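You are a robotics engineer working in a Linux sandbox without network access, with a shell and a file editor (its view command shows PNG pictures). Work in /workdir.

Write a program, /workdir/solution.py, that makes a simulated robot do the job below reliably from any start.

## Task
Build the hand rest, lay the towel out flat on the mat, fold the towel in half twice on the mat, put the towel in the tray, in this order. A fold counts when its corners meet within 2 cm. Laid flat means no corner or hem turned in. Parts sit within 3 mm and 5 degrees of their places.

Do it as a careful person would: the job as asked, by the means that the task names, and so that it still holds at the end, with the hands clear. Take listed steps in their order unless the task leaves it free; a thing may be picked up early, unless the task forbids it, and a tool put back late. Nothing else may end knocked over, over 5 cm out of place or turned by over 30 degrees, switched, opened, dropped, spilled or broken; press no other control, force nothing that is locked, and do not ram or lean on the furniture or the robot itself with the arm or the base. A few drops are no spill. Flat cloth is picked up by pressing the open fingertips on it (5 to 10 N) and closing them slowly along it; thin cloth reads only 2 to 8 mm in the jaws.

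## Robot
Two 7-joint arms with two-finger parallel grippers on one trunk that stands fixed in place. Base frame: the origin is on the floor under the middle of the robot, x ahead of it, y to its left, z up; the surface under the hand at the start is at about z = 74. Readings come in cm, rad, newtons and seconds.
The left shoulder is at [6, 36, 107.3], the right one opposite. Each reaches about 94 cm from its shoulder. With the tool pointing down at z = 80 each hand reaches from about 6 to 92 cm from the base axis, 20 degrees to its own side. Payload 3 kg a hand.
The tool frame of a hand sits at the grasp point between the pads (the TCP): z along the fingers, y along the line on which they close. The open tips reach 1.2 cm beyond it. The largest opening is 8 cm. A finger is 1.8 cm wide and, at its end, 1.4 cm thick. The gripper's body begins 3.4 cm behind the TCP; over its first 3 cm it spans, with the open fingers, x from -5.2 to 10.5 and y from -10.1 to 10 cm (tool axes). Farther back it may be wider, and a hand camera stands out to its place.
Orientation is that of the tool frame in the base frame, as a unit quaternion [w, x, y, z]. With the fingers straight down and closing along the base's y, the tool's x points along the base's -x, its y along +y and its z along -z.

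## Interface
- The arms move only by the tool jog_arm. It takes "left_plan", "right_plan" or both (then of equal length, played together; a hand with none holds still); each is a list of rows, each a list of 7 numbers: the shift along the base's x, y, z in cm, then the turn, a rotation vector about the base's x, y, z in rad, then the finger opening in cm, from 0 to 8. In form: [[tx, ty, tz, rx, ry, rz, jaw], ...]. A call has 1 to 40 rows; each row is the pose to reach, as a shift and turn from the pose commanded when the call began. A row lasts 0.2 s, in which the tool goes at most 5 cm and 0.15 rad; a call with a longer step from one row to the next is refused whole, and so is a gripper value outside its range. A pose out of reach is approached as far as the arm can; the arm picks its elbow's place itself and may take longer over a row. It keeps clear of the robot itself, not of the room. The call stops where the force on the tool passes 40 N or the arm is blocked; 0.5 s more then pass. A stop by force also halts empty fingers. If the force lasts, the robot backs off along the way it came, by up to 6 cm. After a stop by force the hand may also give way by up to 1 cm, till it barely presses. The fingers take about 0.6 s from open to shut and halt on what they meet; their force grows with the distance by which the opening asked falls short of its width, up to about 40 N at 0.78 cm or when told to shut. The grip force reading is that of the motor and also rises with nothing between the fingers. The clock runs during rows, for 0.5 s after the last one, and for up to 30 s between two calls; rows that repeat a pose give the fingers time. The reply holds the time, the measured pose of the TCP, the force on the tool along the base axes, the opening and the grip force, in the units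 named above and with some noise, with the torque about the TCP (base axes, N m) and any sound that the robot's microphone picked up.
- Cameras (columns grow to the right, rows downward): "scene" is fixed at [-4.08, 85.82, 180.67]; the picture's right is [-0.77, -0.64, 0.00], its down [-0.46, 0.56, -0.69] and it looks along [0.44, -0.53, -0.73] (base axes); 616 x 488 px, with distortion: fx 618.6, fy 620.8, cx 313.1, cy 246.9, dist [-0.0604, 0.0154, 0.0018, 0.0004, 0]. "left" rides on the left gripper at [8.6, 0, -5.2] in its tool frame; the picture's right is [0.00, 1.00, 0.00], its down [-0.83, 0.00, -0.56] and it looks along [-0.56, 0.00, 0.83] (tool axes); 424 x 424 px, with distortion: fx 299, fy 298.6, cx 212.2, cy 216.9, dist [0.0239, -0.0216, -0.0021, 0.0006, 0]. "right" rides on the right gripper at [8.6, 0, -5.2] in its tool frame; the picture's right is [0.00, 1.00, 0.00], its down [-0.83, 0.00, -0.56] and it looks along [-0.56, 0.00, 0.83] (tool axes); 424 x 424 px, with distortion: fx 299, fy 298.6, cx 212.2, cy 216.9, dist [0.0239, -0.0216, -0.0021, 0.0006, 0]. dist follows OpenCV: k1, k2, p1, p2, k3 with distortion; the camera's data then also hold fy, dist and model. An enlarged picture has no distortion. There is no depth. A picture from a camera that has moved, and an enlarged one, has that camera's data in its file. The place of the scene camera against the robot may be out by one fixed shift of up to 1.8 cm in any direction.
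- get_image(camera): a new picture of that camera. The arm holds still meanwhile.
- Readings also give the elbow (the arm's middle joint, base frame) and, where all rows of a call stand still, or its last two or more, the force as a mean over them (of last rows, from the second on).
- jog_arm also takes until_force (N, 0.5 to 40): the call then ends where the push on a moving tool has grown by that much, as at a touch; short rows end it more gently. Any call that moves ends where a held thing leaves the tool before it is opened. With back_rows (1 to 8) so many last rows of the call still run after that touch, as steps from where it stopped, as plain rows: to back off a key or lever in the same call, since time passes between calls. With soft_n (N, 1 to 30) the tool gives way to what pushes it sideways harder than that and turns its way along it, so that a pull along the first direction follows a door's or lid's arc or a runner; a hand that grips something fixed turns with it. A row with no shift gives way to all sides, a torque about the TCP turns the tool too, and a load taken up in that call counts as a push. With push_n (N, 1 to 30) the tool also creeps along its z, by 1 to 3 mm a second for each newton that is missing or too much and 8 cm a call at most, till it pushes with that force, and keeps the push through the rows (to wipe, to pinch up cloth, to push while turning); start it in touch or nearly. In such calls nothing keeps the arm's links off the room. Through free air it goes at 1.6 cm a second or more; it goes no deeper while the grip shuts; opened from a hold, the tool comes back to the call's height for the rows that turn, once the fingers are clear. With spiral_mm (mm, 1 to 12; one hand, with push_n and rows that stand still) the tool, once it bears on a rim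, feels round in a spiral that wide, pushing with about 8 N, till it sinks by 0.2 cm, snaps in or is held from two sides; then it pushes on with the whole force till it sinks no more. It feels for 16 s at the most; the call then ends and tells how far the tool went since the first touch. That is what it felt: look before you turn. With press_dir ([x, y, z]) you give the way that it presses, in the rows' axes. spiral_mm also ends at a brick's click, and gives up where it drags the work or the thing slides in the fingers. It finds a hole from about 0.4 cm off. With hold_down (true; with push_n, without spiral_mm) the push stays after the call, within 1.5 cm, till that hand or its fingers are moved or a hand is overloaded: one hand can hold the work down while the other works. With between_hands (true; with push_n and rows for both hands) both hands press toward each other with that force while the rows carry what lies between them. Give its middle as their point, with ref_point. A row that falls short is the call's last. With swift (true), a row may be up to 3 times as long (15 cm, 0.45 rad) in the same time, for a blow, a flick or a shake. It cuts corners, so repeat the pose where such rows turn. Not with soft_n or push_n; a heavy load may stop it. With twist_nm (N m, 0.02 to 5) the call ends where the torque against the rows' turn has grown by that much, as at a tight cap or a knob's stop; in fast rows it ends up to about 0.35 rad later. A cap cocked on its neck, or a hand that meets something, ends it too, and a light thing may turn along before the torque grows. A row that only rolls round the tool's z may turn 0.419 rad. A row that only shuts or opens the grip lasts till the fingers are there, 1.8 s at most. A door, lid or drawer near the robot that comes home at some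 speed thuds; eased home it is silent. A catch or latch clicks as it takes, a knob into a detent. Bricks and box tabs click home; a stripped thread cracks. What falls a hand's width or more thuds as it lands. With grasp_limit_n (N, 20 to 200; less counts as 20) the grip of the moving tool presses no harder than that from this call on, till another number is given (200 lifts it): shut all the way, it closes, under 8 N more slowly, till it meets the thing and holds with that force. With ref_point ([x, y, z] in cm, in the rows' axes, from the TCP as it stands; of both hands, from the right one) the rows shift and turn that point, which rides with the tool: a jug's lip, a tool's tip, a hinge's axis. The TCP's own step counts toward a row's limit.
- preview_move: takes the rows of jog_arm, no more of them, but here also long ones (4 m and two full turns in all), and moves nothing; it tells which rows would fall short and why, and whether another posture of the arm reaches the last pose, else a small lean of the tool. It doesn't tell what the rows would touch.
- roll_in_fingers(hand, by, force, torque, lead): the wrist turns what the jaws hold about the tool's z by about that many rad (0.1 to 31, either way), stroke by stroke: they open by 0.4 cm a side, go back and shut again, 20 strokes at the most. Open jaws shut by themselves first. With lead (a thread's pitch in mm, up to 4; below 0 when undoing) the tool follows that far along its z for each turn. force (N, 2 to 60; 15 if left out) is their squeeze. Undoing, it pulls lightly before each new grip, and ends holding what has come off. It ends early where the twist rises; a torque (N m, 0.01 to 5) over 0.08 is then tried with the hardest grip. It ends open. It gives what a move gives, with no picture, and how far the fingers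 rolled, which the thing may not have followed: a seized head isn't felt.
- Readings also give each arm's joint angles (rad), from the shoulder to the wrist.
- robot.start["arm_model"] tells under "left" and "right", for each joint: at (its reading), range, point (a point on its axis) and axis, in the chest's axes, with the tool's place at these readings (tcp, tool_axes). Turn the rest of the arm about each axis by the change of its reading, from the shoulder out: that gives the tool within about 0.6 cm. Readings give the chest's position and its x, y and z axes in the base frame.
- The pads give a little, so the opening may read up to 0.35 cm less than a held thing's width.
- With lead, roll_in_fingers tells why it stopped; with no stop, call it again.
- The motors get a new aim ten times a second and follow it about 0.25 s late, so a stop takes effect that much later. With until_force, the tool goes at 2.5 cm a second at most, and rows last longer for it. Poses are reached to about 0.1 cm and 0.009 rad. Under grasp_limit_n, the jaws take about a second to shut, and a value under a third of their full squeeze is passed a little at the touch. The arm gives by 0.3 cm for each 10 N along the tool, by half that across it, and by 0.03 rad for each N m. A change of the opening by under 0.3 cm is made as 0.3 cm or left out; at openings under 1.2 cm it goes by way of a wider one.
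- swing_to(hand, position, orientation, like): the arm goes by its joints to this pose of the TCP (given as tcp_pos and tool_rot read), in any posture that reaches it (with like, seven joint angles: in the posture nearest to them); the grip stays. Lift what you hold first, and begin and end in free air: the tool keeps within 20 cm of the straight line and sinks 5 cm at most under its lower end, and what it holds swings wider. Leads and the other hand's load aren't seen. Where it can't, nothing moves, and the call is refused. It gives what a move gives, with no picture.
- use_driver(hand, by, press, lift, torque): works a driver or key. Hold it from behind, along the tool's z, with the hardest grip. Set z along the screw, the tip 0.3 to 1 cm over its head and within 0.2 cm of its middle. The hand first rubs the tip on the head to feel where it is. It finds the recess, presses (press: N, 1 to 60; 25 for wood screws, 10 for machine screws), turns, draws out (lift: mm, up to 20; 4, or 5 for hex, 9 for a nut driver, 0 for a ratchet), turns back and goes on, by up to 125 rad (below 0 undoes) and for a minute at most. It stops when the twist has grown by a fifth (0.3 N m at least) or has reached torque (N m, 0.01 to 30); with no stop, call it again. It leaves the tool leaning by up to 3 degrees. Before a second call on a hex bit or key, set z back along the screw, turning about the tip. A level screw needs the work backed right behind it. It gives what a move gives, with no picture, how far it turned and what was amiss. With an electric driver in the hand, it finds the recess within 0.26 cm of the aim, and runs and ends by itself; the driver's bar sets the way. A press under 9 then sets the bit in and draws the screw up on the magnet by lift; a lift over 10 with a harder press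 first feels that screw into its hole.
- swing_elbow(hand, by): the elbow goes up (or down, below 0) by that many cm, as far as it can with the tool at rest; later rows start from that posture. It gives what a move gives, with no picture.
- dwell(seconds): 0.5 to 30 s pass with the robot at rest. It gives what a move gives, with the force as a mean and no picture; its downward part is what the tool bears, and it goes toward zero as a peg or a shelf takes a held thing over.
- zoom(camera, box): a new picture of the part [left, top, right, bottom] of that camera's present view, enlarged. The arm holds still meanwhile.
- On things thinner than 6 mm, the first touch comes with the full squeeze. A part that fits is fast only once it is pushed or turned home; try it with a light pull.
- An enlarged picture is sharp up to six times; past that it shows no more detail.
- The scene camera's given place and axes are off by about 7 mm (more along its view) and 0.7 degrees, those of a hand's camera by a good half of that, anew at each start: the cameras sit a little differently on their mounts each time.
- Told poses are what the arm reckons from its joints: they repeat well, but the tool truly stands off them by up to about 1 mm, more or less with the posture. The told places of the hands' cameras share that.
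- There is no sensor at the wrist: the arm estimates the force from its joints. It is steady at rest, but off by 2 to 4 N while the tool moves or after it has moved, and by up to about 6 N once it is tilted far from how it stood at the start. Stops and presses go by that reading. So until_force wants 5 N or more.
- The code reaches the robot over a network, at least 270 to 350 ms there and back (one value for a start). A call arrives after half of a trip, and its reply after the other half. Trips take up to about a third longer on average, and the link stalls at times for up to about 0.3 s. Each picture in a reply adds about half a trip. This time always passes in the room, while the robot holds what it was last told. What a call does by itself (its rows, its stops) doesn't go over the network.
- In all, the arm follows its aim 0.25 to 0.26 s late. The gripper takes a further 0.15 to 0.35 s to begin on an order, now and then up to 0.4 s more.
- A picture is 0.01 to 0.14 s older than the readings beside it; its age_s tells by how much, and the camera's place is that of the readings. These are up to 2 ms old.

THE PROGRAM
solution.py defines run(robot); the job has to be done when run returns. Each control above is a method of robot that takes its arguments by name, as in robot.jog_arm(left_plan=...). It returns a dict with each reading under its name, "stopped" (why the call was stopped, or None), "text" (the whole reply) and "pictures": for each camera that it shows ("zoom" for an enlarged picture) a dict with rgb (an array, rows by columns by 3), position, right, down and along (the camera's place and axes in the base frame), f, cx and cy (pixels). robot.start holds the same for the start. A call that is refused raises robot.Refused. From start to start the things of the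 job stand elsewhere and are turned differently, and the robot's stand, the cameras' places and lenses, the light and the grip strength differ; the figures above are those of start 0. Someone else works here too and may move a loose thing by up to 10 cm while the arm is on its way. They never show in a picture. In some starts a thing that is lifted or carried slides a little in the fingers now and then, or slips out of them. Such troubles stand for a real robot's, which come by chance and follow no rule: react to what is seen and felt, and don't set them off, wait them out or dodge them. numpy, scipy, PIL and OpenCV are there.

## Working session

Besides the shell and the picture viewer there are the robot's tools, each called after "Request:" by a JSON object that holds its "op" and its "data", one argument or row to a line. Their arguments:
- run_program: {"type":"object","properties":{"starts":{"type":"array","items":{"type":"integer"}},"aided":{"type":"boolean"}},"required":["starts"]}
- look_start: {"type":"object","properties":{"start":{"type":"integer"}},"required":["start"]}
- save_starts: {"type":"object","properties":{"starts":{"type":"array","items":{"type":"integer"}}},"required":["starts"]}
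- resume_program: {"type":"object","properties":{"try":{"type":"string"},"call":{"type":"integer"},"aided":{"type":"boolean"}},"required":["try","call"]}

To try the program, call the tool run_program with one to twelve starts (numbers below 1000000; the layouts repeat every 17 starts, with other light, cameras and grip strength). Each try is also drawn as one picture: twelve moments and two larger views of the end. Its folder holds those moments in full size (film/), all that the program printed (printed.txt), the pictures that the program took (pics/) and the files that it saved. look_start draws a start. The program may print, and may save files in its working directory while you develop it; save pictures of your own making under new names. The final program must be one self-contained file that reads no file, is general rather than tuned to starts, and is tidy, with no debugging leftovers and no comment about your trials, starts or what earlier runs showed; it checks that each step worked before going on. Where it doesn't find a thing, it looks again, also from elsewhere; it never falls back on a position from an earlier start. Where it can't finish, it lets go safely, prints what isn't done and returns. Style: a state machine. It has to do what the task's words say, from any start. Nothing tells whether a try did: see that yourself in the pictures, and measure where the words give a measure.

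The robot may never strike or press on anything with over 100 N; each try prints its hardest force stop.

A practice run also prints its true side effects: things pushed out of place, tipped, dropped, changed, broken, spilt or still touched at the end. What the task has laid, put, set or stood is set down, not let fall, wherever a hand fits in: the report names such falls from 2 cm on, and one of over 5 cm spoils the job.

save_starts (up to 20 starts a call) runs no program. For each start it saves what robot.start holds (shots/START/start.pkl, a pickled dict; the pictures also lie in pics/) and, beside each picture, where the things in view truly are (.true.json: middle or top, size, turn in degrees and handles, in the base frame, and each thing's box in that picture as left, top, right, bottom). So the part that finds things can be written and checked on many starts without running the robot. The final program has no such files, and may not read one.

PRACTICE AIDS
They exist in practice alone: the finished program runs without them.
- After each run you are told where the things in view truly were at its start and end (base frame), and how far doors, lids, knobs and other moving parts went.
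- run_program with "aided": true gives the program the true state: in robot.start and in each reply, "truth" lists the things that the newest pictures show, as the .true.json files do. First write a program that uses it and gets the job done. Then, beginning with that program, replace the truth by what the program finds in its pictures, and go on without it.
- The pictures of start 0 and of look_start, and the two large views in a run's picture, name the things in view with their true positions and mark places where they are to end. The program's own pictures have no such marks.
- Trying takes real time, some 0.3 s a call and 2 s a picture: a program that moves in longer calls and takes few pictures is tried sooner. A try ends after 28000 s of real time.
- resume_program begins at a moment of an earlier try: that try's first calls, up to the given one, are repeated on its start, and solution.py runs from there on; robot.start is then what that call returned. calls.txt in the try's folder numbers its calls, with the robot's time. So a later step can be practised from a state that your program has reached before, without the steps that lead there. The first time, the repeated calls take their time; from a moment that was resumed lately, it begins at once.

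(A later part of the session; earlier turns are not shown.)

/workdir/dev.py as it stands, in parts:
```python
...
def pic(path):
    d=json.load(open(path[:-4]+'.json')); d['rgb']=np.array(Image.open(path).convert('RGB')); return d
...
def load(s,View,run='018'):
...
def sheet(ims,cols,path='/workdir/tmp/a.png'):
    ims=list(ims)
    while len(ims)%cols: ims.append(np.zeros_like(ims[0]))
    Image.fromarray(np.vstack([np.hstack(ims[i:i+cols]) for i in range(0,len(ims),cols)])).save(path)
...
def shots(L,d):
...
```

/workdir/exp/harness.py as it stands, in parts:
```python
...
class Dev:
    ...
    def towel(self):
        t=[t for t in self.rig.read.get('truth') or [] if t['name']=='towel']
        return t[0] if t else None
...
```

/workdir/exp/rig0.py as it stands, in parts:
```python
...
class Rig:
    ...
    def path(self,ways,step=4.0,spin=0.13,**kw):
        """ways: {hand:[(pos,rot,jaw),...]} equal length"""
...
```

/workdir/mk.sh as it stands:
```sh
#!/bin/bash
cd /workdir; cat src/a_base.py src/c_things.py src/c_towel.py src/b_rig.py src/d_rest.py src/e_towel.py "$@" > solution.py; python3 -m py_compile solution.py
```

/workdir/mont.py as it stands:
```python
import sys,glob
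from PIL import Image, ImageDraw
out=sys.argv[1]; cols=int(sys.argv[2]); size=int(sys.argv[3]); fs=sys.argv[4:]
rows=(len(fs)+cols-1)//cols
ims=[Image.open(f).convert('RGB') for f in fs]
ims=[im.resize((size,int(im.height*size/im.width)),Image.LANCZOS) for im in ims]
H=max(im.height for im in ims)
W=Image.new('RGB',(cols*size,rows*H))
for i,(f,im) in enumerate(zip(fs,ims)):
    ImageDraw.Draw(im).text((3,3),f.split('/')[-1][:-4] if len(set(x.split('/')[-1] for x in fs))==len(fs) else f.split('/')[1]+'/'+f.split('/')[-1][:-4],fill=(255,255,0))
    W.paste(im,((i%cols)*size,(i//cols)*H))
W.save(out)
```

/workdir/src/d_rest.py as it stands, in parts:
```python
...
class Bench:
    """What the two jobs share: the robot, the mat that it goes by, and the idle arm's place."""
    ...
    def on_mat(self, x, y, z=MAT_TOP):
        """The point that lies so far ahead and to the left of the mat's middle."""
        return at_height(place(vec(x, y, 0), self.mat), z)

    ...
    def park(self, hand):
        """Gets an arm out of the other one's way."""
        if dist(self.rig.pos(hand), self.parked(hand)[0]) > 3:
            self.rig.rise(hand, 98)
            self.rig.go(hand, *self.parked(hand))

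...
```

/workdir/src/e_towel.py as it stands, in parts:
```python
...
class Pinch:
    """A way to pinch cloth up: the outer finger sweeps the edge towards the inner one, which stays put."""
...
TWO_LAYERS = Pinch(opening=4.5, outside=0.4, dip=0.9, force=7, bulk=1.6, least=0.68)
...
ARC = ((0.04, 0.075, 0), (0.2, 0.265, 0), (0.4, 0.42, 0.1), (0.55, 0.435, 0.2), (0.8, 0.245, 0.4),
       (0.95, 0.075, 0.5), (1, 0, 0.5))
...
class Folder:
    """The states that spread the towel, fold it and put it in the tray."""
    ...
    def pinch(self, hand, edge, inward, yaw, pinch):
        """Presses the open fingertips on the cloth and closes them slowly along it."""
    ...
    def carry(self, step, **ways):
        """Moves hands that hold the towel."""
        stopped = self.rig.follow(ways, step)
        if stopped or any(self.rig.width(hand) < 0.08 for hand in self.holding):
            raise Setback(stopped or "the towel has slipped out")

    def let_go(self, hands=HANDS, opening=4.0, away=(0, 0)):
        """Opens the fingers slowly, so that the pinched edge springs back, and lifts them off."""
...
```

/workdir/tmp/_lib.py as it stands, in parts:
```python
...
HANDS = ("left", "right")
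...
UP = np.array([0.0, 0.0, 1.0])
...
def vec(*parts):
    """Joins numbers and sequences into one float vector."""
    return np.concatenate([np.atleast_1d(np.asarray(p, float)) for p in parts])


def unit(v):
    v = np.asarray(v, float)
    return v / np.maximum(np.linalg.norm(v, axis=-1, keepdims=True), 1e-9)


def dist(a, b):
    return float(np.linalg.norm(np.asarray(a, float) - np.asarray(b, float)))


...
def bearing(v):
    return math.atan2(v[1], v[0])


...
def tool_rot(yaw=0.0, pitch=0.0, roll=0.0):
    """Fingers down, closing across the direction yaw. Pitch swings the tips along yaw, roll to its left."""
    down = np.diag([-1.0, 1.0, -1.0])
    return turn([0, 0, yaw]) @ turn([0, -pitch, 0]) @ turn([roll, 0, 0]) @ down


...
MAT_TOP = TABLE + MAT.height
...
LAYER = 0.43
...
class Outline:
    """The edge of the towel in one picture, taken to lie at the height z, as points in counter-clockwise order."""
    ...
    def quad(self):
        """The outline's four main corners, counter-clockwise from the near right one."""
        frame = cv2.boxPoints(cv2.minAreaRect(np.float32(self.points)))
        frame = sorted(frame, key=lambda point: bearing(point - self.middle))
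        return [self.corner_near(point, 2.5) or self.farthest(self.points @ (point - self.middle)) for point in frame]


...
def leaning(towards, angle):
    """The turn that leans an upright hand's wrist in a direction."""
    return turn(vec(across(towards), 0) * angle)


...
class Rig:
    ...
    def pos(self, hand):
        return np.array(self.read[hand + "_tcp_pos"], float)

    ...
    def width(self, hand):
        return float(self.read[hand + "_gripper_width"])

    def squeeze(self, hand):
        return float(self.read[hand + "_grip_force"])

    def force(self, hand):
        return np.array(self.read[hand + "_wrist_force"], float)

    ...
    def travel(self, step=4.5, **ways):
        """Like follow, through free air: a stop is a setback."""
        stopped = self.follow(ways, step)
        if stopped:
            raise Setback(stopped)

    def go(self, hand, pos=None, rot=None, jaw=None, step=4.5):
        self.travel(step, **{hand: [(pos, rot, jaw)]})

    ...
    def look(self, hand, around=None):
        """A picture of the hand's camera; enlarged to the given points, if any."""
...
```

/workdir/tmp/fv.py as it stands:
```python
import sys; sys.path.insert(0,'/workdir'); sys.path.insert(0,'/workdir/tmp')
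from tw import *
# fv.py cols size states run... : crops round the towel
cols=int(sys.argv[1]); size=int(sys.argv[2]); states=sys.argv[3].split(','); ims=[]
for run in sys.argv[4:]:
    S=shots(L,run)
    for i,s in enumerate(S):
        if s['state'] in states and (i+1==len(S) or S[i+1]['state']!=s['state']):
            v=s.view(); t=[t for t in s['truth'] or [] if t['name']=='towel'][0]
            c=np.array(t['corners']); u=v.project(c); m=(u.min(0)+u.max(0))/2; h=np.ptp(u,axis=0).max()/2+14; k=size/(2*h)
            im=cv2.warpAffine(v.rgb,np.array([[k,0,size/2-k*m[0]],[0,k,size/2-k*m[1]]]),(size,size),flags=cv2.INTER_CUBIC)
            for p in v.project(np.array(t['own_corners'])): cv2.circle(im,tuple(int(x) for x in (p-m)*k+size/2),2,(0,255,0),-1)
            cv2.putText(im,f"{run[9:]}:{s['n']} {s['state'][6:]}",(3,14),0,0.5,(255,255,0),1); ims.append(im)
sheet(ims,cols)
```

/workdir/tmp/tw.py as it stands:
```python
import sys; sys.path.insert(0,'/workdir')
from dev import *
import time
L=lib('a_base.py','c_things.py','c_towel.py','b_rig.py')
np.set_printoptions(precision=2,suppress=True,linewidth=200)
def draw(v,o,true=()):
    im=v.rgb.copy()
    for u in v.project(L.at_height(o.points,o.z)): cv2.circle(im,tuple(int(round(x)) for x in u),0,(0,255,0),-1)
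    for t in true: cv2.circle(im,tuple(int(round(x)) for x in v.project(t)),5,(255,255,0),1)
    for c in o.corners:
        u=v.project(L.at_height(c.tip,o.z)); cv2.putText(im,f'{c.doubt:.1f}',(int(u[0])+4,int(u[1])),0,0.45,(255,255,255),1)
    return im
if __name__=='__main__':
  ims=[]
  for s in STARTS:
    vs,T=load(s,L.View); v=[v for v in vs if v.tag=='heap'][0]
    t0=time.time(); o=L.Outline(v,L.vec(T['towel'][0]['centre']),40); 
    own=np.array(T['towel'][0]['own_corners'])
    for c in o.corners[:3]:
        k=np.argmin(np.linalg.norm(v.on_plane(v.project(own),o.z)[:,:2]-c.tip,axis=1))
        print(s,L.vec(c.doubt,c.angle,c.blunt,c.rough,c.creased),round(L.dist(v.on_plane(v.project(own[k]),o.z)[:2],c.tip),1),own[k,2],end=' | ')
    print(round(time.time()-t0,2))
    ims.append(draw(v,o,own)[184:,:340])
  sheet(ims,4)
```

View /workdir/tmp/a.png

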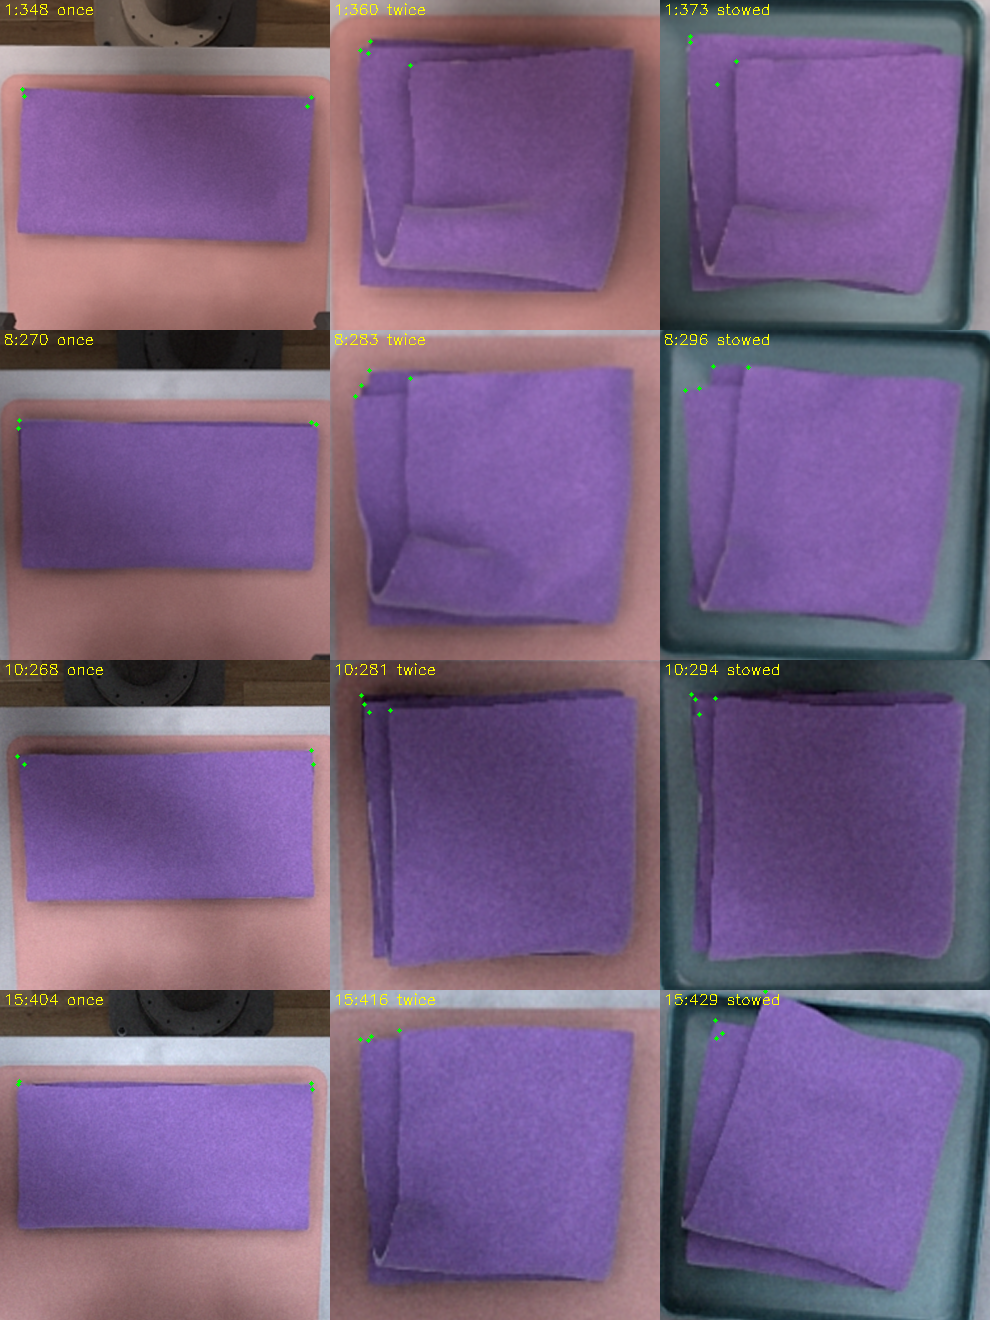

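```bash
cd /workdir && grep -A2 "^fold_twice" runs/027_start*/log.txt | grep pinched | cut -c10-100; cat > exp/f2.py <<'E'
V={}
def setup(robot,mat,tray):
    bench=Bench(robot); bench.mat=vec(mat,74,0); rig=bench.rig; D=Dev(rig); f=Folder(bench); f.tray=vec(tray[:2],74,tray[2]); f.towel=bench.on_mat(-8,0); f.note=D.tnote
    return bench,rig,D,f
def own(D): return np.array(D.towel()['own_corners'])
def run(robot):
    bench,rig,D,f=setup(robot,(53.5,-2.6),(46.6,-34.2,-0.02))
    o=Outline(rig.look('right'),f.towel,40); C=own(D)
    left=np.flatnonzero(C[:,1]>C[:,1].mean()); c4,c3=left[np.argsort(C[left,2])]
    right=np.flatnonzero(C[:,1]<C[:,1].mean()); c1,c2=right[np.argsort(C[right,2])]
    def rep(t):
        rig.look('left'); C=own(D); print(t,'w',rig.width('left'),round(rig.squeeze('left')),'c3-c4',(C[c3]-C[c4]).round(1),'c4-tcp',(C[c4]-rig.pos('left')).round(1),'c4-c1',(C[c4]-C[c1]).round(1))
    nr,fr,fl,nl=(c.tip for c in o.quad()); share=0.5
    L,R=nl+(fl-nl)*share,nr+(fr-nr)*share; along=unit(R-L); bench.park('right')
    f.pinch('left',vec(L,MAT_TOP+LAYER),along,bearing(along)+math.pi/2,TWO_LAYERS); rep('pinched')
    start,yaw,goal=rig.pos('left'),rig.yaw('left'),vec(R-3.0*along,MAT_TOP+4.4)
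    for s,h,lean in ARC:
        f.carry(2.0,left=[(start+(goal-start)*s+UP*h*dist(start,goal),leaning(along,lean)@tool_rot(yaw))]); rep(s)
    f.let_go(HANDS,3.5,2*along); rep('end')
E
./mk.sh exp/harness.py exp/f2.py
```

```text
start1/log.txt-  354 pinched  [45.19  9.24 77.2 ] ('left', 0.78, 15.2) 
start10/log.txt-  275 pinched  [44.79 18.98 77.11] ('left', 0.85, 22.8) 
start13/log.txt-  281 pinched  [45.26 18.64 77.16] ('left', 0.96, 22.6) 
start15/log.txt-  410 pinched  [44.94  5.   77.35] ('left', 0.73, 10.0) 
start3/log.txt-  436 pinched  [43.43 20.54 77.29] ('left', 0.9, 25.3) 
start5/log.txt-  347 pinched  [45.45 20.4  77.22] ('left', 0.86, 24.0) 
start6/log.txt-  339 pinched  [40.22 -0.88 77.14] ('left', 0.87, 32.8) 
start8/log.txt-  277 pinched  [40.53  4.32 77.11] ('left', 0.84, 18.2) 
start9/log.txt-  319 pinched  [38.72  3.6  77.21] ('left', 0.71, 39.6) 
```

Request:
{"op": "resume_program", "data": {
  "try": "027_start1",
  "call": 348,
  "aided": true
}}

```text
start 1: the program ran to its end; ended at 828 s after 24 calls; force stops 2, the hardest at 40 N; side effects: none; picture: runs/028_start1/film.png
truly, at the start (base frame, cm): hand rest foot middle [64.4, 28.5, 75.4], turned -90.0 degrees; hand rest leg middle [37.5, 34.6, 77.1], turned 75.0 degrees; hand rest leg middle [37.3, 18.7, 77.1], turned -68.0 degrees; hand rest cradle middle [47.0, 28.7, 75.3], turned -93.0 degrees; hand rest cushion middle [55.8, 29.7, 75.5], turned -85.0 degrees; towel middle [77.6, -28.7, 76.1], its own corners [[70.6, -37.5, 76.2], [75.8, -26.9, 74.2], [70.7, -23.8, 74.8], [82.7, -33.2, 77.6]], 27% lying open; mat top [53.5, -2.6, 74.2], turned 90.0 degrees; tray top [46.6, -34.2, 74.4], turned -91.0 degrees; tray middle [46.6, -34.2, 75.1],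 turned -91.0 degrees; hand rest leaflet middle [85.3, 11.0, 87.3], turned -76.0 degrees
truly, at the end (base frame, cm): hand rest foot middle [62.1, 35.2, 75.4], turned -162.0 degrees; hand rest leg middle [68.5, 37.3, 78.5], turned 4.0 degrees; hand rest leg middle [55.6, 33.1, 78.5], turned -137.0 degrees; hand rest cradle middle [62.0, 35.2, 81.7], turned 19.0 degrees; hand rest cushion middle [61.9, 35.2, 83.7], turned 19.0 degrees; towel middle [44.7, -10.1, 75.5], its own corners [[37.2, -17.2, 75.2], [37.8, -17.5, 74.5], [38.8, -14.1, 76.4], [37.9, -17.7, 76.0]], 28% lying open; mat top [53.5, -2.6, 74.2], turned 90.0 degrees; tray top [46.6, -34.2, 74.4], turned -91.0 degrees; tray middle [46.6, -34.2, 75.1], turned -91.0 degrees
truly, parts that move: light switch rocker turns from -7 (shut) to 7 (open) degrees: 7 at the start, 7 to 7 on the way, 7 at the end
pinched w 0.8 13 c3-c4 [-1.1  1.6  0.9] c4-tcp [-5.1  0.9 -1.3] c4-c1 [ 2.  27.3  1.4]
0.04 w 0.78 12 c3-c4 [-0.6  0.7  1.3] c4-tcp [-5.2  2.6 -2.4] c4-c1 [ 1.9 28.1  2.1]
0.2 w 0.78 13 c3-c4 [0.  1.4 1.4] c4-tcp [-5.2  2.6 -2.2] c4-c1 [ 1.7 24.3  7.1]
0.4 w 0.78 13 c3-c4 [0.  1.3 1.9] c4-tcp [-5.3  2.7 -2.4] c4-c1 [ 1.5 19.6 10.9]
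0.55 w 0.78 12 c3-c4 [-0.8  0.2  1.2] c4-tcp [-5.2  2.9 -2.1] c4-c1 [ 1.5 16.3 11.7]
0.8 w 0.76 12 c3-c4 [-0.9 -0.3  1.8] c4-tcp [-5.3  3.2 -2. ] c4-c1 [ 1.4 10.5  7.7]
0.95 w 0.76 12 c3-c4 [-1.6 -2.5  0.8] c4-tcp [-5.1  3.2 -0.6] c4-c1 [1.3 7.1 5.2]
1 w 0.76 12 c3-c4 [-1.1 -1.   0.6] c4-tcp [-5.6  1.7 -0.1] c4-c1 [1.  4.3 3.9]
end w 3.49 0 c3-c4 [-0.9 -3.6 -0.4] c4-tcp [ -5.5   2.8 -14.1] c4-c1 [1.  3.4 1.9]
```

```bash
cd /workdir && python3 mont.py tmp/a.png 3 380 $(ls runs/028_start1/pics/*left.png | grep -v /000_)
```

```text
(no output)
```

View /workdir/tmp/a.png

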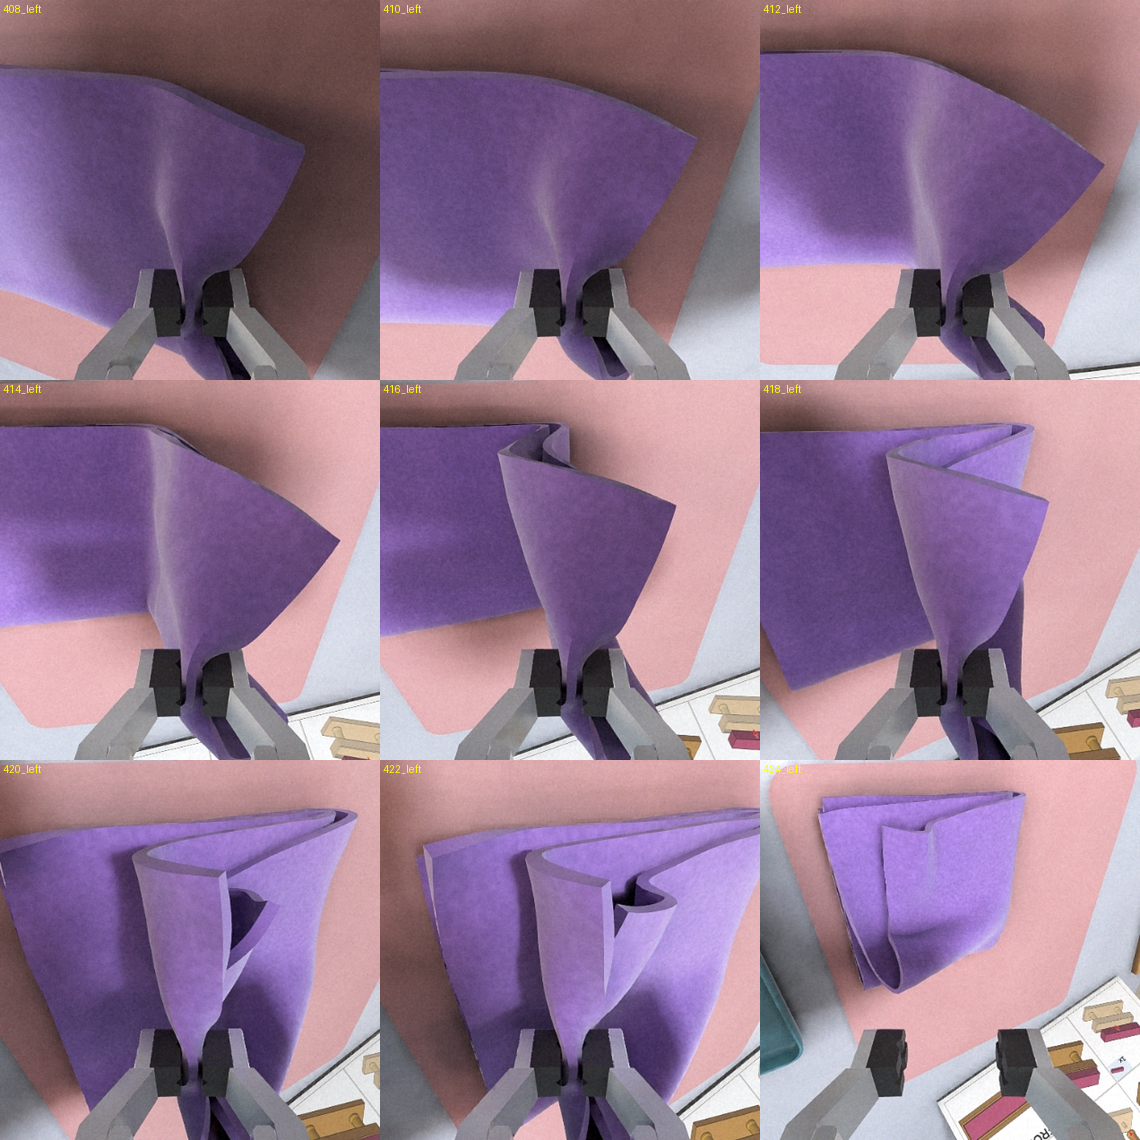

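```bash
cd /workdir
cat > exp/f2.py <<'E'
import os,random
V={}
def setup(robot,mat,tray):
    bench=Bench(robot); bench.mat=vec(mat,74,0); rig=bench.rig; D=Dev(rig); f=Folder(bench); f.tray=vec(tray[:2],74,tray[2]); f.towel=bench.on_mat(-8,0); f.note=D.tnote
    return bench,rig,D,f
def own(D): return np.array(D.towel()['own_corners'])
def counter():
    try:
        k=len(open('/tmp/fold_counter').read()) if os.path.exists('/tmp/fold_counter') else 0
        open('/tmp/fold_counter','a').write('x'); return k
    except OSError: return random.SystemRandom().randrange(99)
def run(robot):
    bench,rig,D,f=setup(robot,(53.5,-2.6),(46.6,-34.2,-0.02))
    o=Outline(rig.look('right'),f.towel,40); C=own(D)
    left=np.flatnonzero(C[:,1]>C[:,1].mean()); c4,c3=left[np.argsort(C[left,2])]
    right=np.flatnonzero(C[:,1]<C[:,1].mean()); c1,c2=right[np.argsort(C[right,2])]
    def rep(t):
        rig.look('left'); C=own(D); print(t,'w',rig.width('left'),*[(C[k]-C[c1]).round(1) for k in (c2,c3,c4)])
    k=random.SystemRandom().randrange(99)
    P,share=[((3.2,0.4,0.8,7),0.5),((6,0.4,0.8,7),0.5),((3.4,0.4,0.8,7),0.35),((4.5,0.4,0.7,10),0.4)][int(time.time()//100)%4]
    print(P,share)
    nr,fr,fl,nl=(c.tip for c in o.quad())
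    L,R=nl+(fl-nl)*share,nr+(fr-nr)*share; along=unit(R-L); bench.park('right')
    f.pinch('left',vec(L,MAT_TOP+LAYER),along,bearing(along)+math.pi/2,Pinch(*P,1.6,0.2)); rep('pinched')
    start,yaw,goal=rig.pos('left'),rig.yaw('left'),vec(R-(P[0]-1.5)*along,MAT_TOP+4.4)
    f.carry(2.0,left=[(start+(goal-start)*s+UP*h*dist(start,goal),leaning(along,lean)@tool_rot(yaw)) for s,h,lean in ARC]); rep('over')
    f.let_go(HANDS,3.5,2*along); rep('end')
    rot=tool_rot(bearing(along)); a=vec((nr+fr)/2-along*11,MAT_TOP+1.2+2.0); b=a+vec(along*10,0)
    rig.travel(3.0,left=[(a+UP*6,rot,6.0),(a+UP*2,)]); rig.go('left',a,step=1.0); F=rig.force('left'); rig.go('left',b,step=1.0); print(F,rig.force('left'))
    rig.go('left',b+UP*12-vec(along*8,0)); rep('ironed')
E
sed -i '/^def counter/,/^    except OSError/d; /k=random.SystemRandom/d; s/^import os,random$//' exp/f2.py; ./mk.sh exp/harness.py exp/f2.py
```

```text
(no output)
```

Request:
{"op": "resume_program", "data": {
  "try": "027_start1",
  "call": 348,
  "aided": true
}}

```text
start 1: the program ran to its end; ended at 824 s after 17 calls; force stops 0; side effects: none; picture: runs/029_start1/film.png
truly, at the start (base frame, cm): hand rest foot middle [64.4, 28.5, 75.4], turned -90.0 degrees; hand rest leg middle [37.5, 34.6, 77.1], turned 75.0 degrees; hand rest leg middle [37.3, 18.7, 77.1], turned -68.0 degrees; hand rest cradle middle [47.0, 28.7, 75.3], turned -93.0 degrees; hand rest cushion middle [55.8, 29.7, 75.5], turned -85.0 degrees; towel middle [77.6, -28.7, 76.1], its own corners [[70.6, -37.5, 76.2], [75.8, -26.9, 74.2], [70.7, -23.8, 74.8], [82.7, -33.2, 77.6]], 27% lying open; mat top [53.5, -2.6, 74.2], turned 90.0 degrees; tray top [46.6, -34.2, 74.4], turned -91.0 degrees; tray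 middle [46.6, -34.2, 75.1], turned -91.0 degrees; hand rest leaflet middle [85.3, 11.0, 87.3], turned -76.0 degrees
truly, at the end (base frame, cm): hand rest foot middle [62.1, 35.2, 75.4], turned -162.0 degrees; hand rest leg middle [68.5, 37.3, 78.5], turned 4.0 degrees; hand rest leg middle [55.6, 33.1, 78.5], turned -137.0 degrees; hand rest cradle middle [62.0, 35.2, 81.7], turned 19.0 degrees; hand rest cushion middle [61.9, 35.2, 83.7], turned 19.0 degrees; towel middle [44.7, -11.5, 75.6], its own corners [[37.3, -17.4, 75.0], [37.8, -17.5, 74.5], [38.1, -19.1, 76.4], [37.7, -19.4, 75.4]], 26% lying open; mat top [53.5, -2.6, 74.2], turned 90.0 degrees; tray top [46.6, -34.2, 74.4], turned -91.0 degrees; tray middle [46.6, -34.2, 75.1], turned -91.0 degrees
(6, 0.4, 0.8, 7) 0.5
pinched w 0.82 [-0.3  0.5  1.4] [ 1.8 28.7  2. ] [ 2.4 28.2  1.2]
over w 0.78 [-0.3  0.5  1.4] [-0.1  5.8  5.1] [0.6 6.5 3.4]
end w 3.53 [-0.5  0.5  0.5] [-0.2 -0.8  1.4] [0.2 1.4 2. ]
[-0.3 -0.2  1.2] [-1.1  2.   0.5]
ironed w 6.03 [-0.5  0.1  0.5] [-0.1 -1.9  0.9] [ 0.3 -1.6  1.9]
```

```bash
cd /workdir; python3 mont.py tmp/a.png 4 300 $(ls runs/029_start1/pics/*left.png | grep -v /000_)
```

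```text
(no output)
```

View /workdir/tmp/a.png

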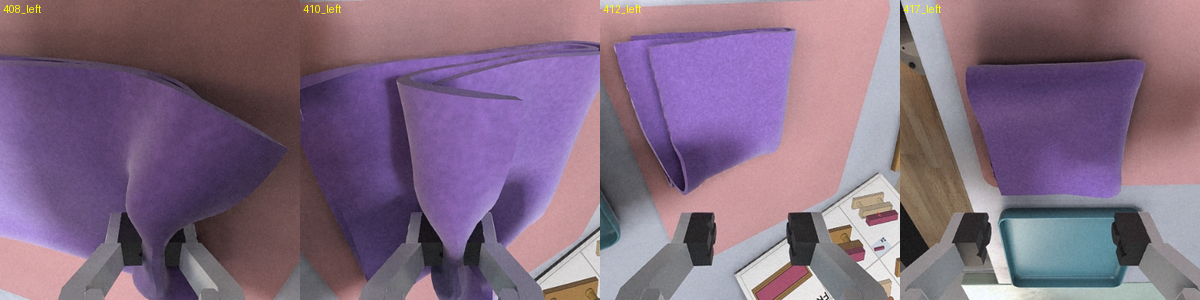

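```bash
cd /workdir
python3 - <<'E'
import pickle
s=pickle.load(open('shots/0/start.pkl','rb'))
for h in ('left','right'): print([(j['range'],j['axis']) for j in s['arm_model'][h]['joints']] if 'joints' in s['arm_model'][h] else s['arm_model'][h])
E
grep -A4 "^take_point" runs/027_start*/log.txt | grep -v outline | grep "corner\|pinched" | cut -c10-110; sed -n '/^stage 2[0-9] /,/^survey 3[0-9]/p' runs/027_start1/log.txt | head -20 | cut -c1-160; grep -n "" runs/027_start7/log.txt | sed -n '/SETBACK 86/,/^[0-9]*:begin/p' | grep -v "found \(cushion\|cradle\|foot\)" | cut -c1-150
```

```text
{'at': [0.00192, -0.36547, 0.07749, 2.65517, 0.0356, 0.85155, 0.05009], 'range': [[-2.86234, 2.86234], [-1.72788, 1.72788], [-2.86234, 2.86234], [0.10472, 3.03687], [-2.86234, 2.86234], [-0.57596, 3.12414], [-3.64774, 2.07694]], 'point': [[6.0, 36.0, 0.0], [6.0, 36.0, 0.0], [-5.29, 36.02, 29.51], [2.39, 35.37, 32.45], [36.64, 33.35, 13.35], [36.64, 33.35, 13.35], [45.43, 32.91, 2.64]], 'axis': [[0.0, 0.0, -1.0], [0.002, 1.0, 0.0], [0.3574, -0.0007, -0.934], [0.0742, 0.9969, 0.0277], [-0.7511, 0.0376, 0.6591], [0.0508, 0.9987, 0.0008], [0.0002, -0.0008, 1.0]], 'slides': [False, False, False, False, False, False, False], 'tcp': [45.43, 32.92, -7.36], 'tool_axes': [[-1.0, 0.0007, 0.0002], [0.0007, 1.0, 0.0008], [-0.0002, 0.0008, -1.0]]}
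{'at': [0.37717, -0.09826, 0.09093, 2.20627, 0.00873, 1.03376, 0.46007], 'range': [[-2.86234, 2.86234], [-1.72788, 1.72788], [-2.86234, 2.86234], [0.10472, 3.03687], [-2.86234, 2.86234], [-0.57596, 3.12414], [-3.64774, 2.07694]], 'point': [[6.0, -36.0, 0.0], [6.0, -36.0, 0.0], [3.12, -37.14, 31.45], [10.44, -33.44, 32.25], [43.71, -16.76, 19.68], [43.71, -16.76, 19.68], [51.58, -12.85, 8.97]], 'axis': [[0.0, 0.0, 1.0], [-0.3682, 0.9297, 0.0], [-0.0913, -0.0361, 0.9952], [-0.4507, 0.8926, -0.0089], [0.7688, 0.3831, -0.512], [-0.4467, 0.8947, -0.0014], [0.0001, -0.0015, -1.0]], 'slides': [False, False, False, False, False, False, False], 'tcp': [51.58, -12.86, -1.03], 'tool_axes': [[-1.0, -0.0031, -0.0001], [-0.0031, 1.0, -0.0015], [0.0001, -0.0015, -1.0]]}
start1/log.txt-  255 corner right [56.02 -1.96 74.93] doubt 2.9 err [-0.18  0.04 -0.17]
start1/log.txt-  260 pinched  [53.33 -1.97 76.95] ('right', 0.65, 4.7) 
start1/log.txt-  316 corner left [61.97 -1.21 74.63] doubt 1.1 err [-0.13 -0.01 -0.47]
start1/log.txt-  321 pinched  [59.17 -1.23 76.77] ('left', 0.42, 29.6) 
start12/log.txt-  329 corner left [60.42 -1.81 74.63] doubt 0.9 err [-0.18 -0.11 -0.17]
start12/log.txt-  334 pinched  [57.64 -1.5  76.76] ('left', 0.4, 33.0) 
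start15/log.txt-  372 corner right [56.33 -8.05 74.63] doubt 2.1 err [ 0.03  0.05 -0.57]
start15/log.txt-  377 pinched  [54.   -7.98 77.12] ('right', 0.28, 22.7) 
start3/log.txt-  366 corner right [61.12  9.89 74.73] doubt 0.8 err [ 0.02 -0.21  0.23]
start3/log.txt-  371 pinched  [58.4   9.77 76.67] ('right', 0.38, 26.4) 
start4/log.txt-  228 corner right [60.2  11.21 74.63] doubt 3.4 err [-0.1   0.01  0.13]
start4/log.txt-  233 pinched  [57.59 10.47 76.86] ('right', 0.48, 6.2) 
start5/log.txt-  246 corner right [61.89  8.02 75.83] doubt 1.1 err [-0.01 -0.08  0.23]
start5/log.txt-  251 pinched  [59.14  8.24 76.97] ('right', 0.43, 25.6) 
start5/log.txt-  309 corner left [61.25  9.26 74.83] doubt 0.9 err [ 0.05 -0.04  0.33]
start5/log.txt-  314 pinched  [58.47  9.29 77.08] ('left', 0.41, 26.2) 
start6/log.txt-  301 corner right [ 57.11 -10.37  75.03] doubt 0.9 err [-0.09 -0.07  0.53]
start6/log.txt-  306 pinched  [ 54.31 -10.3   76.97] ('right', 0.34, 25.9) 
start7/log.txt-  268 corner right [56.91 -7.03 78.63] doubt 2.6 err [ 0.01  0.07 -0.07]
start7/log.txt-  273 pinched  [54.18 -7.   79.93] ('right', 0.36, 34.1) 
start9/log.txt-  257 corner right [55.81 -4.13 74.63] doubt 0.8 err [-0.09  0.07 -0.67]
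start9/log.txt-  262 pinched  [53.01 -4.43 76.87] ('right', 0.36, 7.6) 
stage 24 37.2
  26 measure cradle [46.91 28.74 74.    1.52  0.  ] 1.0 err [-0.09  0.04  0.  ] 0.0 tilt 0
  31 again cradle [47.01 28.71 74.    1.52  0.  ] 1.0 err [0.01 0.01 0.  ] -0.0 tilt 0
  33 grip cradle [0. 0. 0.] 5.59 
   STOP 34 stopped in row 24 (left hand): the force on the tool passed its limit at 40 N (the readings are from after the
SETBACK 34 stopped in row 24 (left hand): the force on the tool passed its limit at 40 N (the readings are from after the stop); the commanded pose is now the m
recover 34 63.6
   STOP 36 stopped in row 5 (left hand): the force on the tool passed its limit at 40 N (the readings are from after the 
SETBACK 36 stopped in row 5 (left hand): the force on the tool passed its limit at 40 N (the readings are from after the stop); the commanded pose is now the me
recover 36 67.2
survey 39 74.5
34:SETBACK 86 stopped in row 9 (left hand): the held thing left the tool; the commanded pose is now the measured one
35:recover 86 165.4
36:survey 89 173.1
40:  99 found leg [72.03 20.12 74.04  0.    0.  ]  err [0.03 0.02 0.04] 0.0 tilt 0
41:  99 found leg [38.28 21.69 74.01  0.    0.  ]  err [ 0.08 -0.01  0.01] 0.0 tilt 0
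42:set_leg 99 191.1
43:  101 measure foot [65.02 22.93 74.   -1.57  0.  ] 1.0 err [0.02 0.03 0.  ] 0.0 tilt 0
44:  105 measure leg [72.05 20.15 74.04  0.    0.  ] 0.9 err [0.05 0.05 0.04] 0.0 tilt 0
45:  108 again leg [72.04 20.14 74.    0.    0.  ] 0.87 err [0.04 0.04 0.  ] 0.0 tilt 0
46:  110 grip leg [0. 0. 0.] 2.5 
47:   STOP 111 stopped in row 11 (left hand): the held thing left the tool; the commanded pose is now the measured one
48:SETBACK 111 stopped in row 11 (left hand): the held thing left the tool; the commanded pose is now the measured one
49:recover 111 217.3
50:survey 114 224.1
54:  124 found leg [38.23 21.66 74.04  0.    0.  ]  err [ 0.03 -0.04  0.04] 0.0 tilt 0
55:set_leg 124 240.4
56:  126 measure foot [64.83 23.36 74.   -1.55  0.  ] 1.0 err [0.03 0.06 0.  ] 0.1 tilt 0
57:  130 measure leg [38.25 21.77 74.03  0.    0.  ] 0.9 err [0.05 0.07 0.03] 0.0 tilt 0
58:  133 again leg [38.26 21.73 74.    0.    0.  ] 0.85 err [0.06 0.03 0.  ] 0.0 tilt 0
59:  135 grip leg [0. 0. 0.] 2.5 
60:  138 touch  [ 0.01 -0.04  1.41  0.  ] True 
61:   STOP 139 stopped in row 3 (left hand): it sank and bears again, or is held from two sides; the commanded pose is now th
62:  139 spiral  [ 0.15  0.03 -0.02 -0.  ] stopped in row 3 (left hand): it sank and bears again, or is held from two sides; the commanded pose is now
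63:survey 141 277.7
67:  152 found leg [64.83 30.25 75.38  0.    0.  ]  err [ 0.03  0.05 -0.02] 0.0 tilt 0
68:  152 found fallen leg [66.28 31.62 75.79  0.73 -0.11]  err [1.48 1.42 0.39] -51.1 tilt 0
69:raise_leg 152 294.7
70:  158 measure fallen leg [65.4  30.66 73.98  3.8   0.6 ] 0.42 err [ 0.6   0.46 -1.42] -55.3 tilt 0
71:  163 again fallen leg [65.43 30.54 73.98  3.64  0.6 ] 0.63 err [ 0.63  0.34 -1.42] -64.3 tilt 0
72:SETBACK 164 the fingers met something on the way to the fallen leg
73:recover 164 321.0
74:survey 167 328.4
78:  177 found leg [64.94 30.24 75.36  0.    0.  ]  err [ 0.04 -0.06 -0.04] 0.0 tilt 0
79:  177 found fallen leg [66.42 31.75 74.96  3.91 -0.14]  err [ 1.52  1.45 -0.44] -48.7 tilt 0
80:raise_leg 177 344.6
81:  183 measure fallen leg [65.93 31.07 73.87  6.95 -0.57] 0.34 err [ 1.03  0.77 -1.53] -54.8 tilt 0
82:SETBACK 183 the fallen leg is not where it was
83:recover 183 359.7
84:survey 186 371.8
88:  196 found leg [64.95 30.25 75.38  0.    0.  ]  err [ 0.05 -0.05 -0.02] 0.0 tilt 0
89:  196 found fallen leg [66.42 31.78 75.08  3.93 -0.08]  err [ 1.52  1.48 -0.32] -47.6 tilt 0
90:raise_leg 196 389.2
91:  202 measure fallen leg [66.21 31.99 76.44  4.08 -0.88] 0.42 err [1.31 1.69 1.04] -39.1 tilt 0
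92:  207 again fallen leg [66.19 33.11 76.44  3.   -0.88] 0.29 err [1.29 2.81 1.04] 78.6 tilt 0
93:  209 grip fallen leg [0. 0. 0.] 0.0 
94:SETBACK 210 the fallen leg is not between the fingers
95:recover 210 417.8
96:begin 213 430.2
```

```bash
cd /workdir && sed -n '18,33p' runs/027_start7/log.txt | cut -c1-150; cat > tmp/sv.py <<'E'
import sys; sys.path.insert(0,'/workdir'); sys.path.insert(0,'/workdir/tmp')
from tw import *
# sv.py cols size run:n,n,n ... : plain pictures by call number (nearest)
cols=int(sys.argv[1]); size=int(sys.argv[2]); ims=[]
for a in sys.argv[3:]:
    run,ns=a.split(':'); S=shots(L,run)
    for n in map(int,ns.split(',')):
        s=min(S,key=lambda s:abs(s['n']-n)); im=cv2.resize(pic(s['file'])['rgb'],(size,size),interpolation=cv2.INTER_AREA)
        cv2.putText(im,f"{run[9:]}:{s['n']} {s['state']}",(3,14),0,0.5,(255,255,0),1); ims.append(im)
sheet(ims,cols)
E
python3 tmp/sv.py 4 300 027_start7:83,99,108,124 027_start1:26,31,41,43; python3 - <<'E'
import json
S=json.load(open('runs/027_start7/shots.json'))
for s in S:
    if 78<=s['n']<=124: print(s['n'],[(t['centre'],t.get('tilt')) for t in s['truth'] if t['name'].endswith('leg')], [t['centre'] for t in s['truth'] if t['name'].endswith('foot')])
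E
```

```text
stage 48 86.5
  50 measure cradle [47.19 25.09 74.    1.32  0.  ] 1.0 err [-0.01  0.09  0.  ] -0.2 tilt 0
  55 again cradle [47.18 25.04 74.    1.32  0.  ] 1.0 err [-0.02  0.04  0.  ] -0.3 tilt 0
  57 grip cradle [0. 0. 0.] 5.6 
survey 61 119.0
  72 found cushion [57.66 -9.37 74.24  1.57 -0.02]  err [0.06 0.13 0.04] -0.0 tilt 0
  72 found cradle [46.55 -9.39 74.26  1.57 -0.01]  err [0.05 0.01 0.06] 0.2 tilt 0
  72 found foot [65.06 22.97 74.1   1.57  0.01]  err [0.06 0.07 0.1 ] 0.1 tilt 0
  72 found leg [72.53 13.14 74.03  0.    0.  ]  err [0.03 0.14 0.03] 0.0 tilt 0
  72 found leg [38.3  21.73 74.04  0.    0.  ]  err [0.1  0.03 0.04] 0.0 tilt 0
set_leg 72 137.2
  74 measure foot [65.01 22.96 74.   -1.57  0.  ] 1.0 err [0.01 0.06 0.  ] -0.0 tilt 0
  78 measure leg [72.52 13.13 74.    0.    0.  ] 0.92 err [ 0.02  0.13 -0.  ] 0.0 tilt 0
  83 again leg [72.49 13.12 74.    0.    0.  ] 0.89 err [-0.01  0.12  0.  ] 0.0 tilt 0
  85 grip leg [0. 0. 0.] 2.5 
   STOP 86 stopped in row 9 (left hand): the held thing left the tool; the commanded pose is now the measured one
78 [([38.2, 21.7, 77.1], 0), ([72.5, 13.0, 77.1], 0)] [[65.0, 22.9, 75.4]]
83 [([38.2, 21.7, 77.1], 0), ([72.5, 13.0, 77.1], 0)] [[65.0, 22.9, 75.4]]
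91 [([38.2, 21.7, 77.1], 0), ([72.0, 20.1, 77.1], 0)] [[65.0, 22.9, 75.4]]
93 [([38.2, 21.7, 77.1], 0), ([72.0, 20.1, 77.1], 0)] [[65.0, 22.9, 75.4]]
95 [([38.2, 21.7, 77.1], 0), ([72.0, 20.1, 77.1], 0)] [[65.0, 22.9, 75.4]]
97 [([38.2, 21.7, 77.1], 0), ([72.0, 20.1, 77.1], 0)] [[65.0, 22.9, 75.4]]
99 [([38.2, 21.7, 77.1], 0), ([72.0, 20.1, 77.1], 0)] [[65.0, 22.9, 75.4]]
101 [([38.2, 21.7, 77.1], 0), ([72.0, 20.1, 77.1], 0)] [[65.0, 22.9, 75.4]]
103 [([38.2, 21.7, 77.1], 0), ([72.0, 20.1, 77.1], 0)] [[65.0, 22.9, 75.4]]
105 [([38.2, 21.7, 77.1], 0), ([72.0, 20.1, 77.1], 0)] [[65.0, 22.9, 75.4]]
108 [([38.2, 21.7, 77.1], 0), ([72.0, 20.1, 77.1], 0)] [[65.0, 22.9, 75.4]]
116 [([38.2, 21.7, 77.1], 0), ([65.5, 72.1, 1.3], 90)] [[64.8, 23.3, 75.4]]
118 [([38.2, 21.7, 77.1], 0), ([65.5, 72.1, 1.3], 90)] [[64.8, 23.3, 75.4]]
120 [([38.2, 21.7, 77.1], 0), ([65.5, 72.1, 1.3], 90)] [[64.8, 23.3, 75.4]]
122 [([38.2, 21.7, 77.1], 0), ([65.5, 72.1, 1.3], 90)] [[64.8, 23.3, 75.4]]
124 [([38.2, 21.7, 77.1], 0), ([65.5, 72.1, 1.3], 90)] [[64.8, 23.3, 75.4]]
```

View /workdir/tmp/a.png

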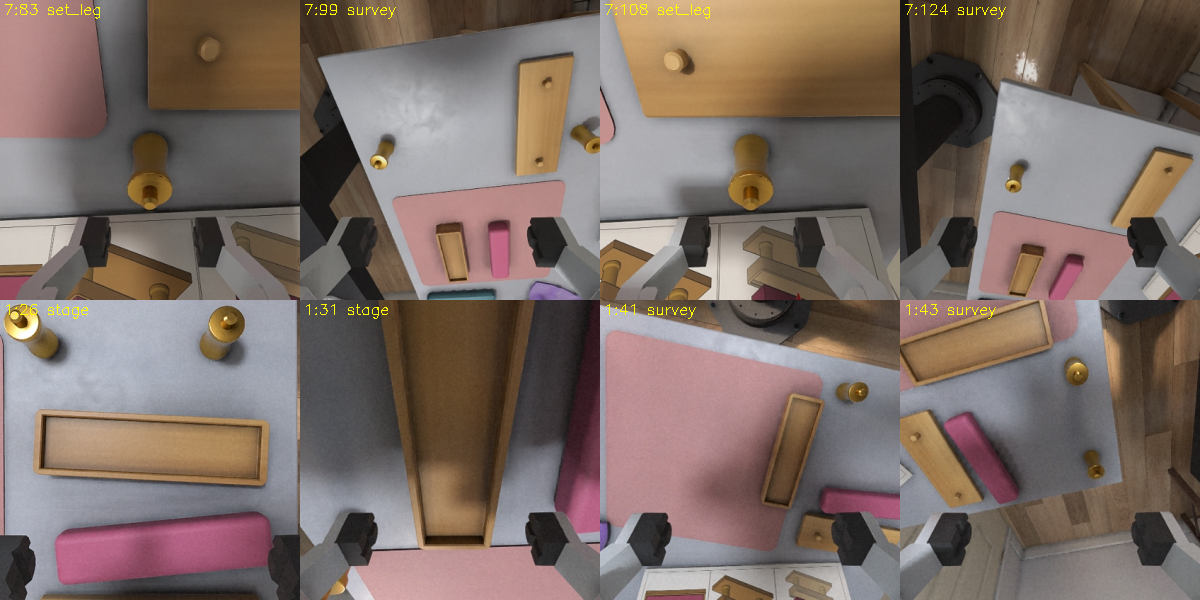

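```bash
cd /workdir && sed -n '33,38p' runs/027_start1/calls.txt | cut -c1-300; ls runs/027_start1/film; for s in 3 9 15; do echo "== $s"; grep -B9 "SETBACK.*\(does not go\|not to be seen\)" runs/027_start$s/log.txt | cut -c1-135; done
```

```text
33 58.0 s jog_arm
34 63.6 s jog_arm
35 65.4 s jog_arm
36 67.2 s jog_arm
37 69.5 s jog_arm
38 72.5 s jog_arm
00_0s.png
01_30s.png
02_56s.png
03_100s.png
04_146s.png
05_208s.png
06_260s.png
07_366s.png
08_513s.png
09_684s.png
10_762s.png
11_871s.png
== 3
  181 found leg [66.   33.03 75.44  0.    0.  ]  err [ 0.   -0.07  0.04] -0.0 tilt 0
  181 found leg [67.97 46.47 75.43  0.    0.  ]  err [ 0.07 -0.03  0.03] -0.0 tilt 0
set_cradle 181 345.4
  183 measure foot [66.96 39.76 74.   -1.72  0.  ] 1.0 err [ 0.06 -0.04  0.  ] -0.5 tilt 0
  185 measure cradle [57.65  5.27 74.2   1.57  0.  ] 1.0 err [ 0.15 -0.13  0.  ] -0.2 tilt 0
  188 again cradle [57.66  5.19 74.2   1.57  0.  ] 1.0 err [ 0.16 -0.21  0.  ] -0.2 tilt 0
  190 grip cradle [0. 0. 0.] 5.6 
  194 touch  [ 0.02 -0.02  1.62 -0.  ] True 
  195 spiral  [ 0.3  -0.32  1.62  0.02] None 
SETBACK 195 the cradle does not go into its place
== 9
  128 found leg [68.11 30.48 75.36  0.    0.  ]  err [ 0.01 -0.12 -0.04] 0.0 tilt 0
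  128 found leg [67.11 16.92 75.44  0.    0.  ]  err [-0.09 -0.08  0.04] 0.0 tilt 0
set_cradle 128 281.0
  130 measure foot [67.55 23.68 74.   -1.64  0.  ] 1.0 err [-0.05 -0.12  0.  ] -0.2 tilt 0
  132 measure cradle [ 52.53 -10.58  74.2    1.56   0.  ] 1.0 err [ 0.03 -0.08  0.  ] 0.1 tilt 0
  137 again cradle [ 52.48 -10.56  74.2    1.56   0.  ] 1.0 err [-0.02 -0.06  0.  ] 0.1 tilt 0
  139 grip cradle [0. 0. 0.] 5.58 
  142 touch  [ 0.   -0.01  2.27 -0.  ] True 
  143 spiral  [ 0.29 -0.43  2.29 -0.04] None 
SETBACK 143 the cradle does not go into its place
== 15
  117 found leg [36.64 31.72 74.05  0.    0.  ]  err [-0.16  0.12  0.05] -0.0 tilt 0
set_leg 117 230.6
  119 measure foot [67.82 23.4  74.   -1.29  0.  ] 1.0 err [-0.08  0.    0.  ] 0.1 tilt 0
  123 measure leg [36.68 31.71 74.08  0.    0.  ] 0.86 err [-0.12  0.11  0.08] -0.0 tilt 0
  128 again leg [36.71 31.67 74.    0.    0.  ] 0.84 err [-0.09  0.07  0.  ] -0.0 tilt 0
  130 grip leg [0. 0. 0.] 2.51 
  133 touch  [ 0.01 -0.01  1.99  0.01] True 
   STOP 134 stopped in row 3 (left hand): it sank and bears again, or is held from two sides; the commanded pose is now th
  134 spiral  [-0.16  0.45  0.98  0.  ] stopped in row 3 (left hand): it sank and bears again, or is held from two sides; the commanded
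SETBACK 134 the leg does not go into its place
--
  209 measure fallen leg [46.4  18.9  74.   -0.02 -0.02] 0.9 err [-0.3  0.1  0.4] 89.9 tilt 90
  212 grip fallen leg [0. 0. 0.] 2.5 
  214 stand  [46.85 18.87 77.28] True 
survey 216 462.6
   SHORT 218 left n: row 2 (row 2: joint 5, 6 at its end (1 is at the shoulder); short by 2.2 cm and 0.087 rad)
   SHORT 220 left n: row 1 (row 1: joint 5, 6 at its end (1 is at the shoulder); short by 0.5 cm and 0.105 rad)
   SHORT 222 left n: row 1 (row 1: joint 5, 6 at its end (1 is at the shoulder); short by 3.8 cm and 0.122 rad)
   SHORT 224 left n: row 2 (row 2: joint 3, 5, 6 at its end (1 is at the shoulder); short by 1.8 cm and 0.087 rad)
   SHORT 226 left n: row 1 (row 1: joint 3, 5, 6 at its end (1 is at the shoulder); short by 1.3 cm and 0.105 rad)
SETBACK 227 the cushion is not to be seen
```

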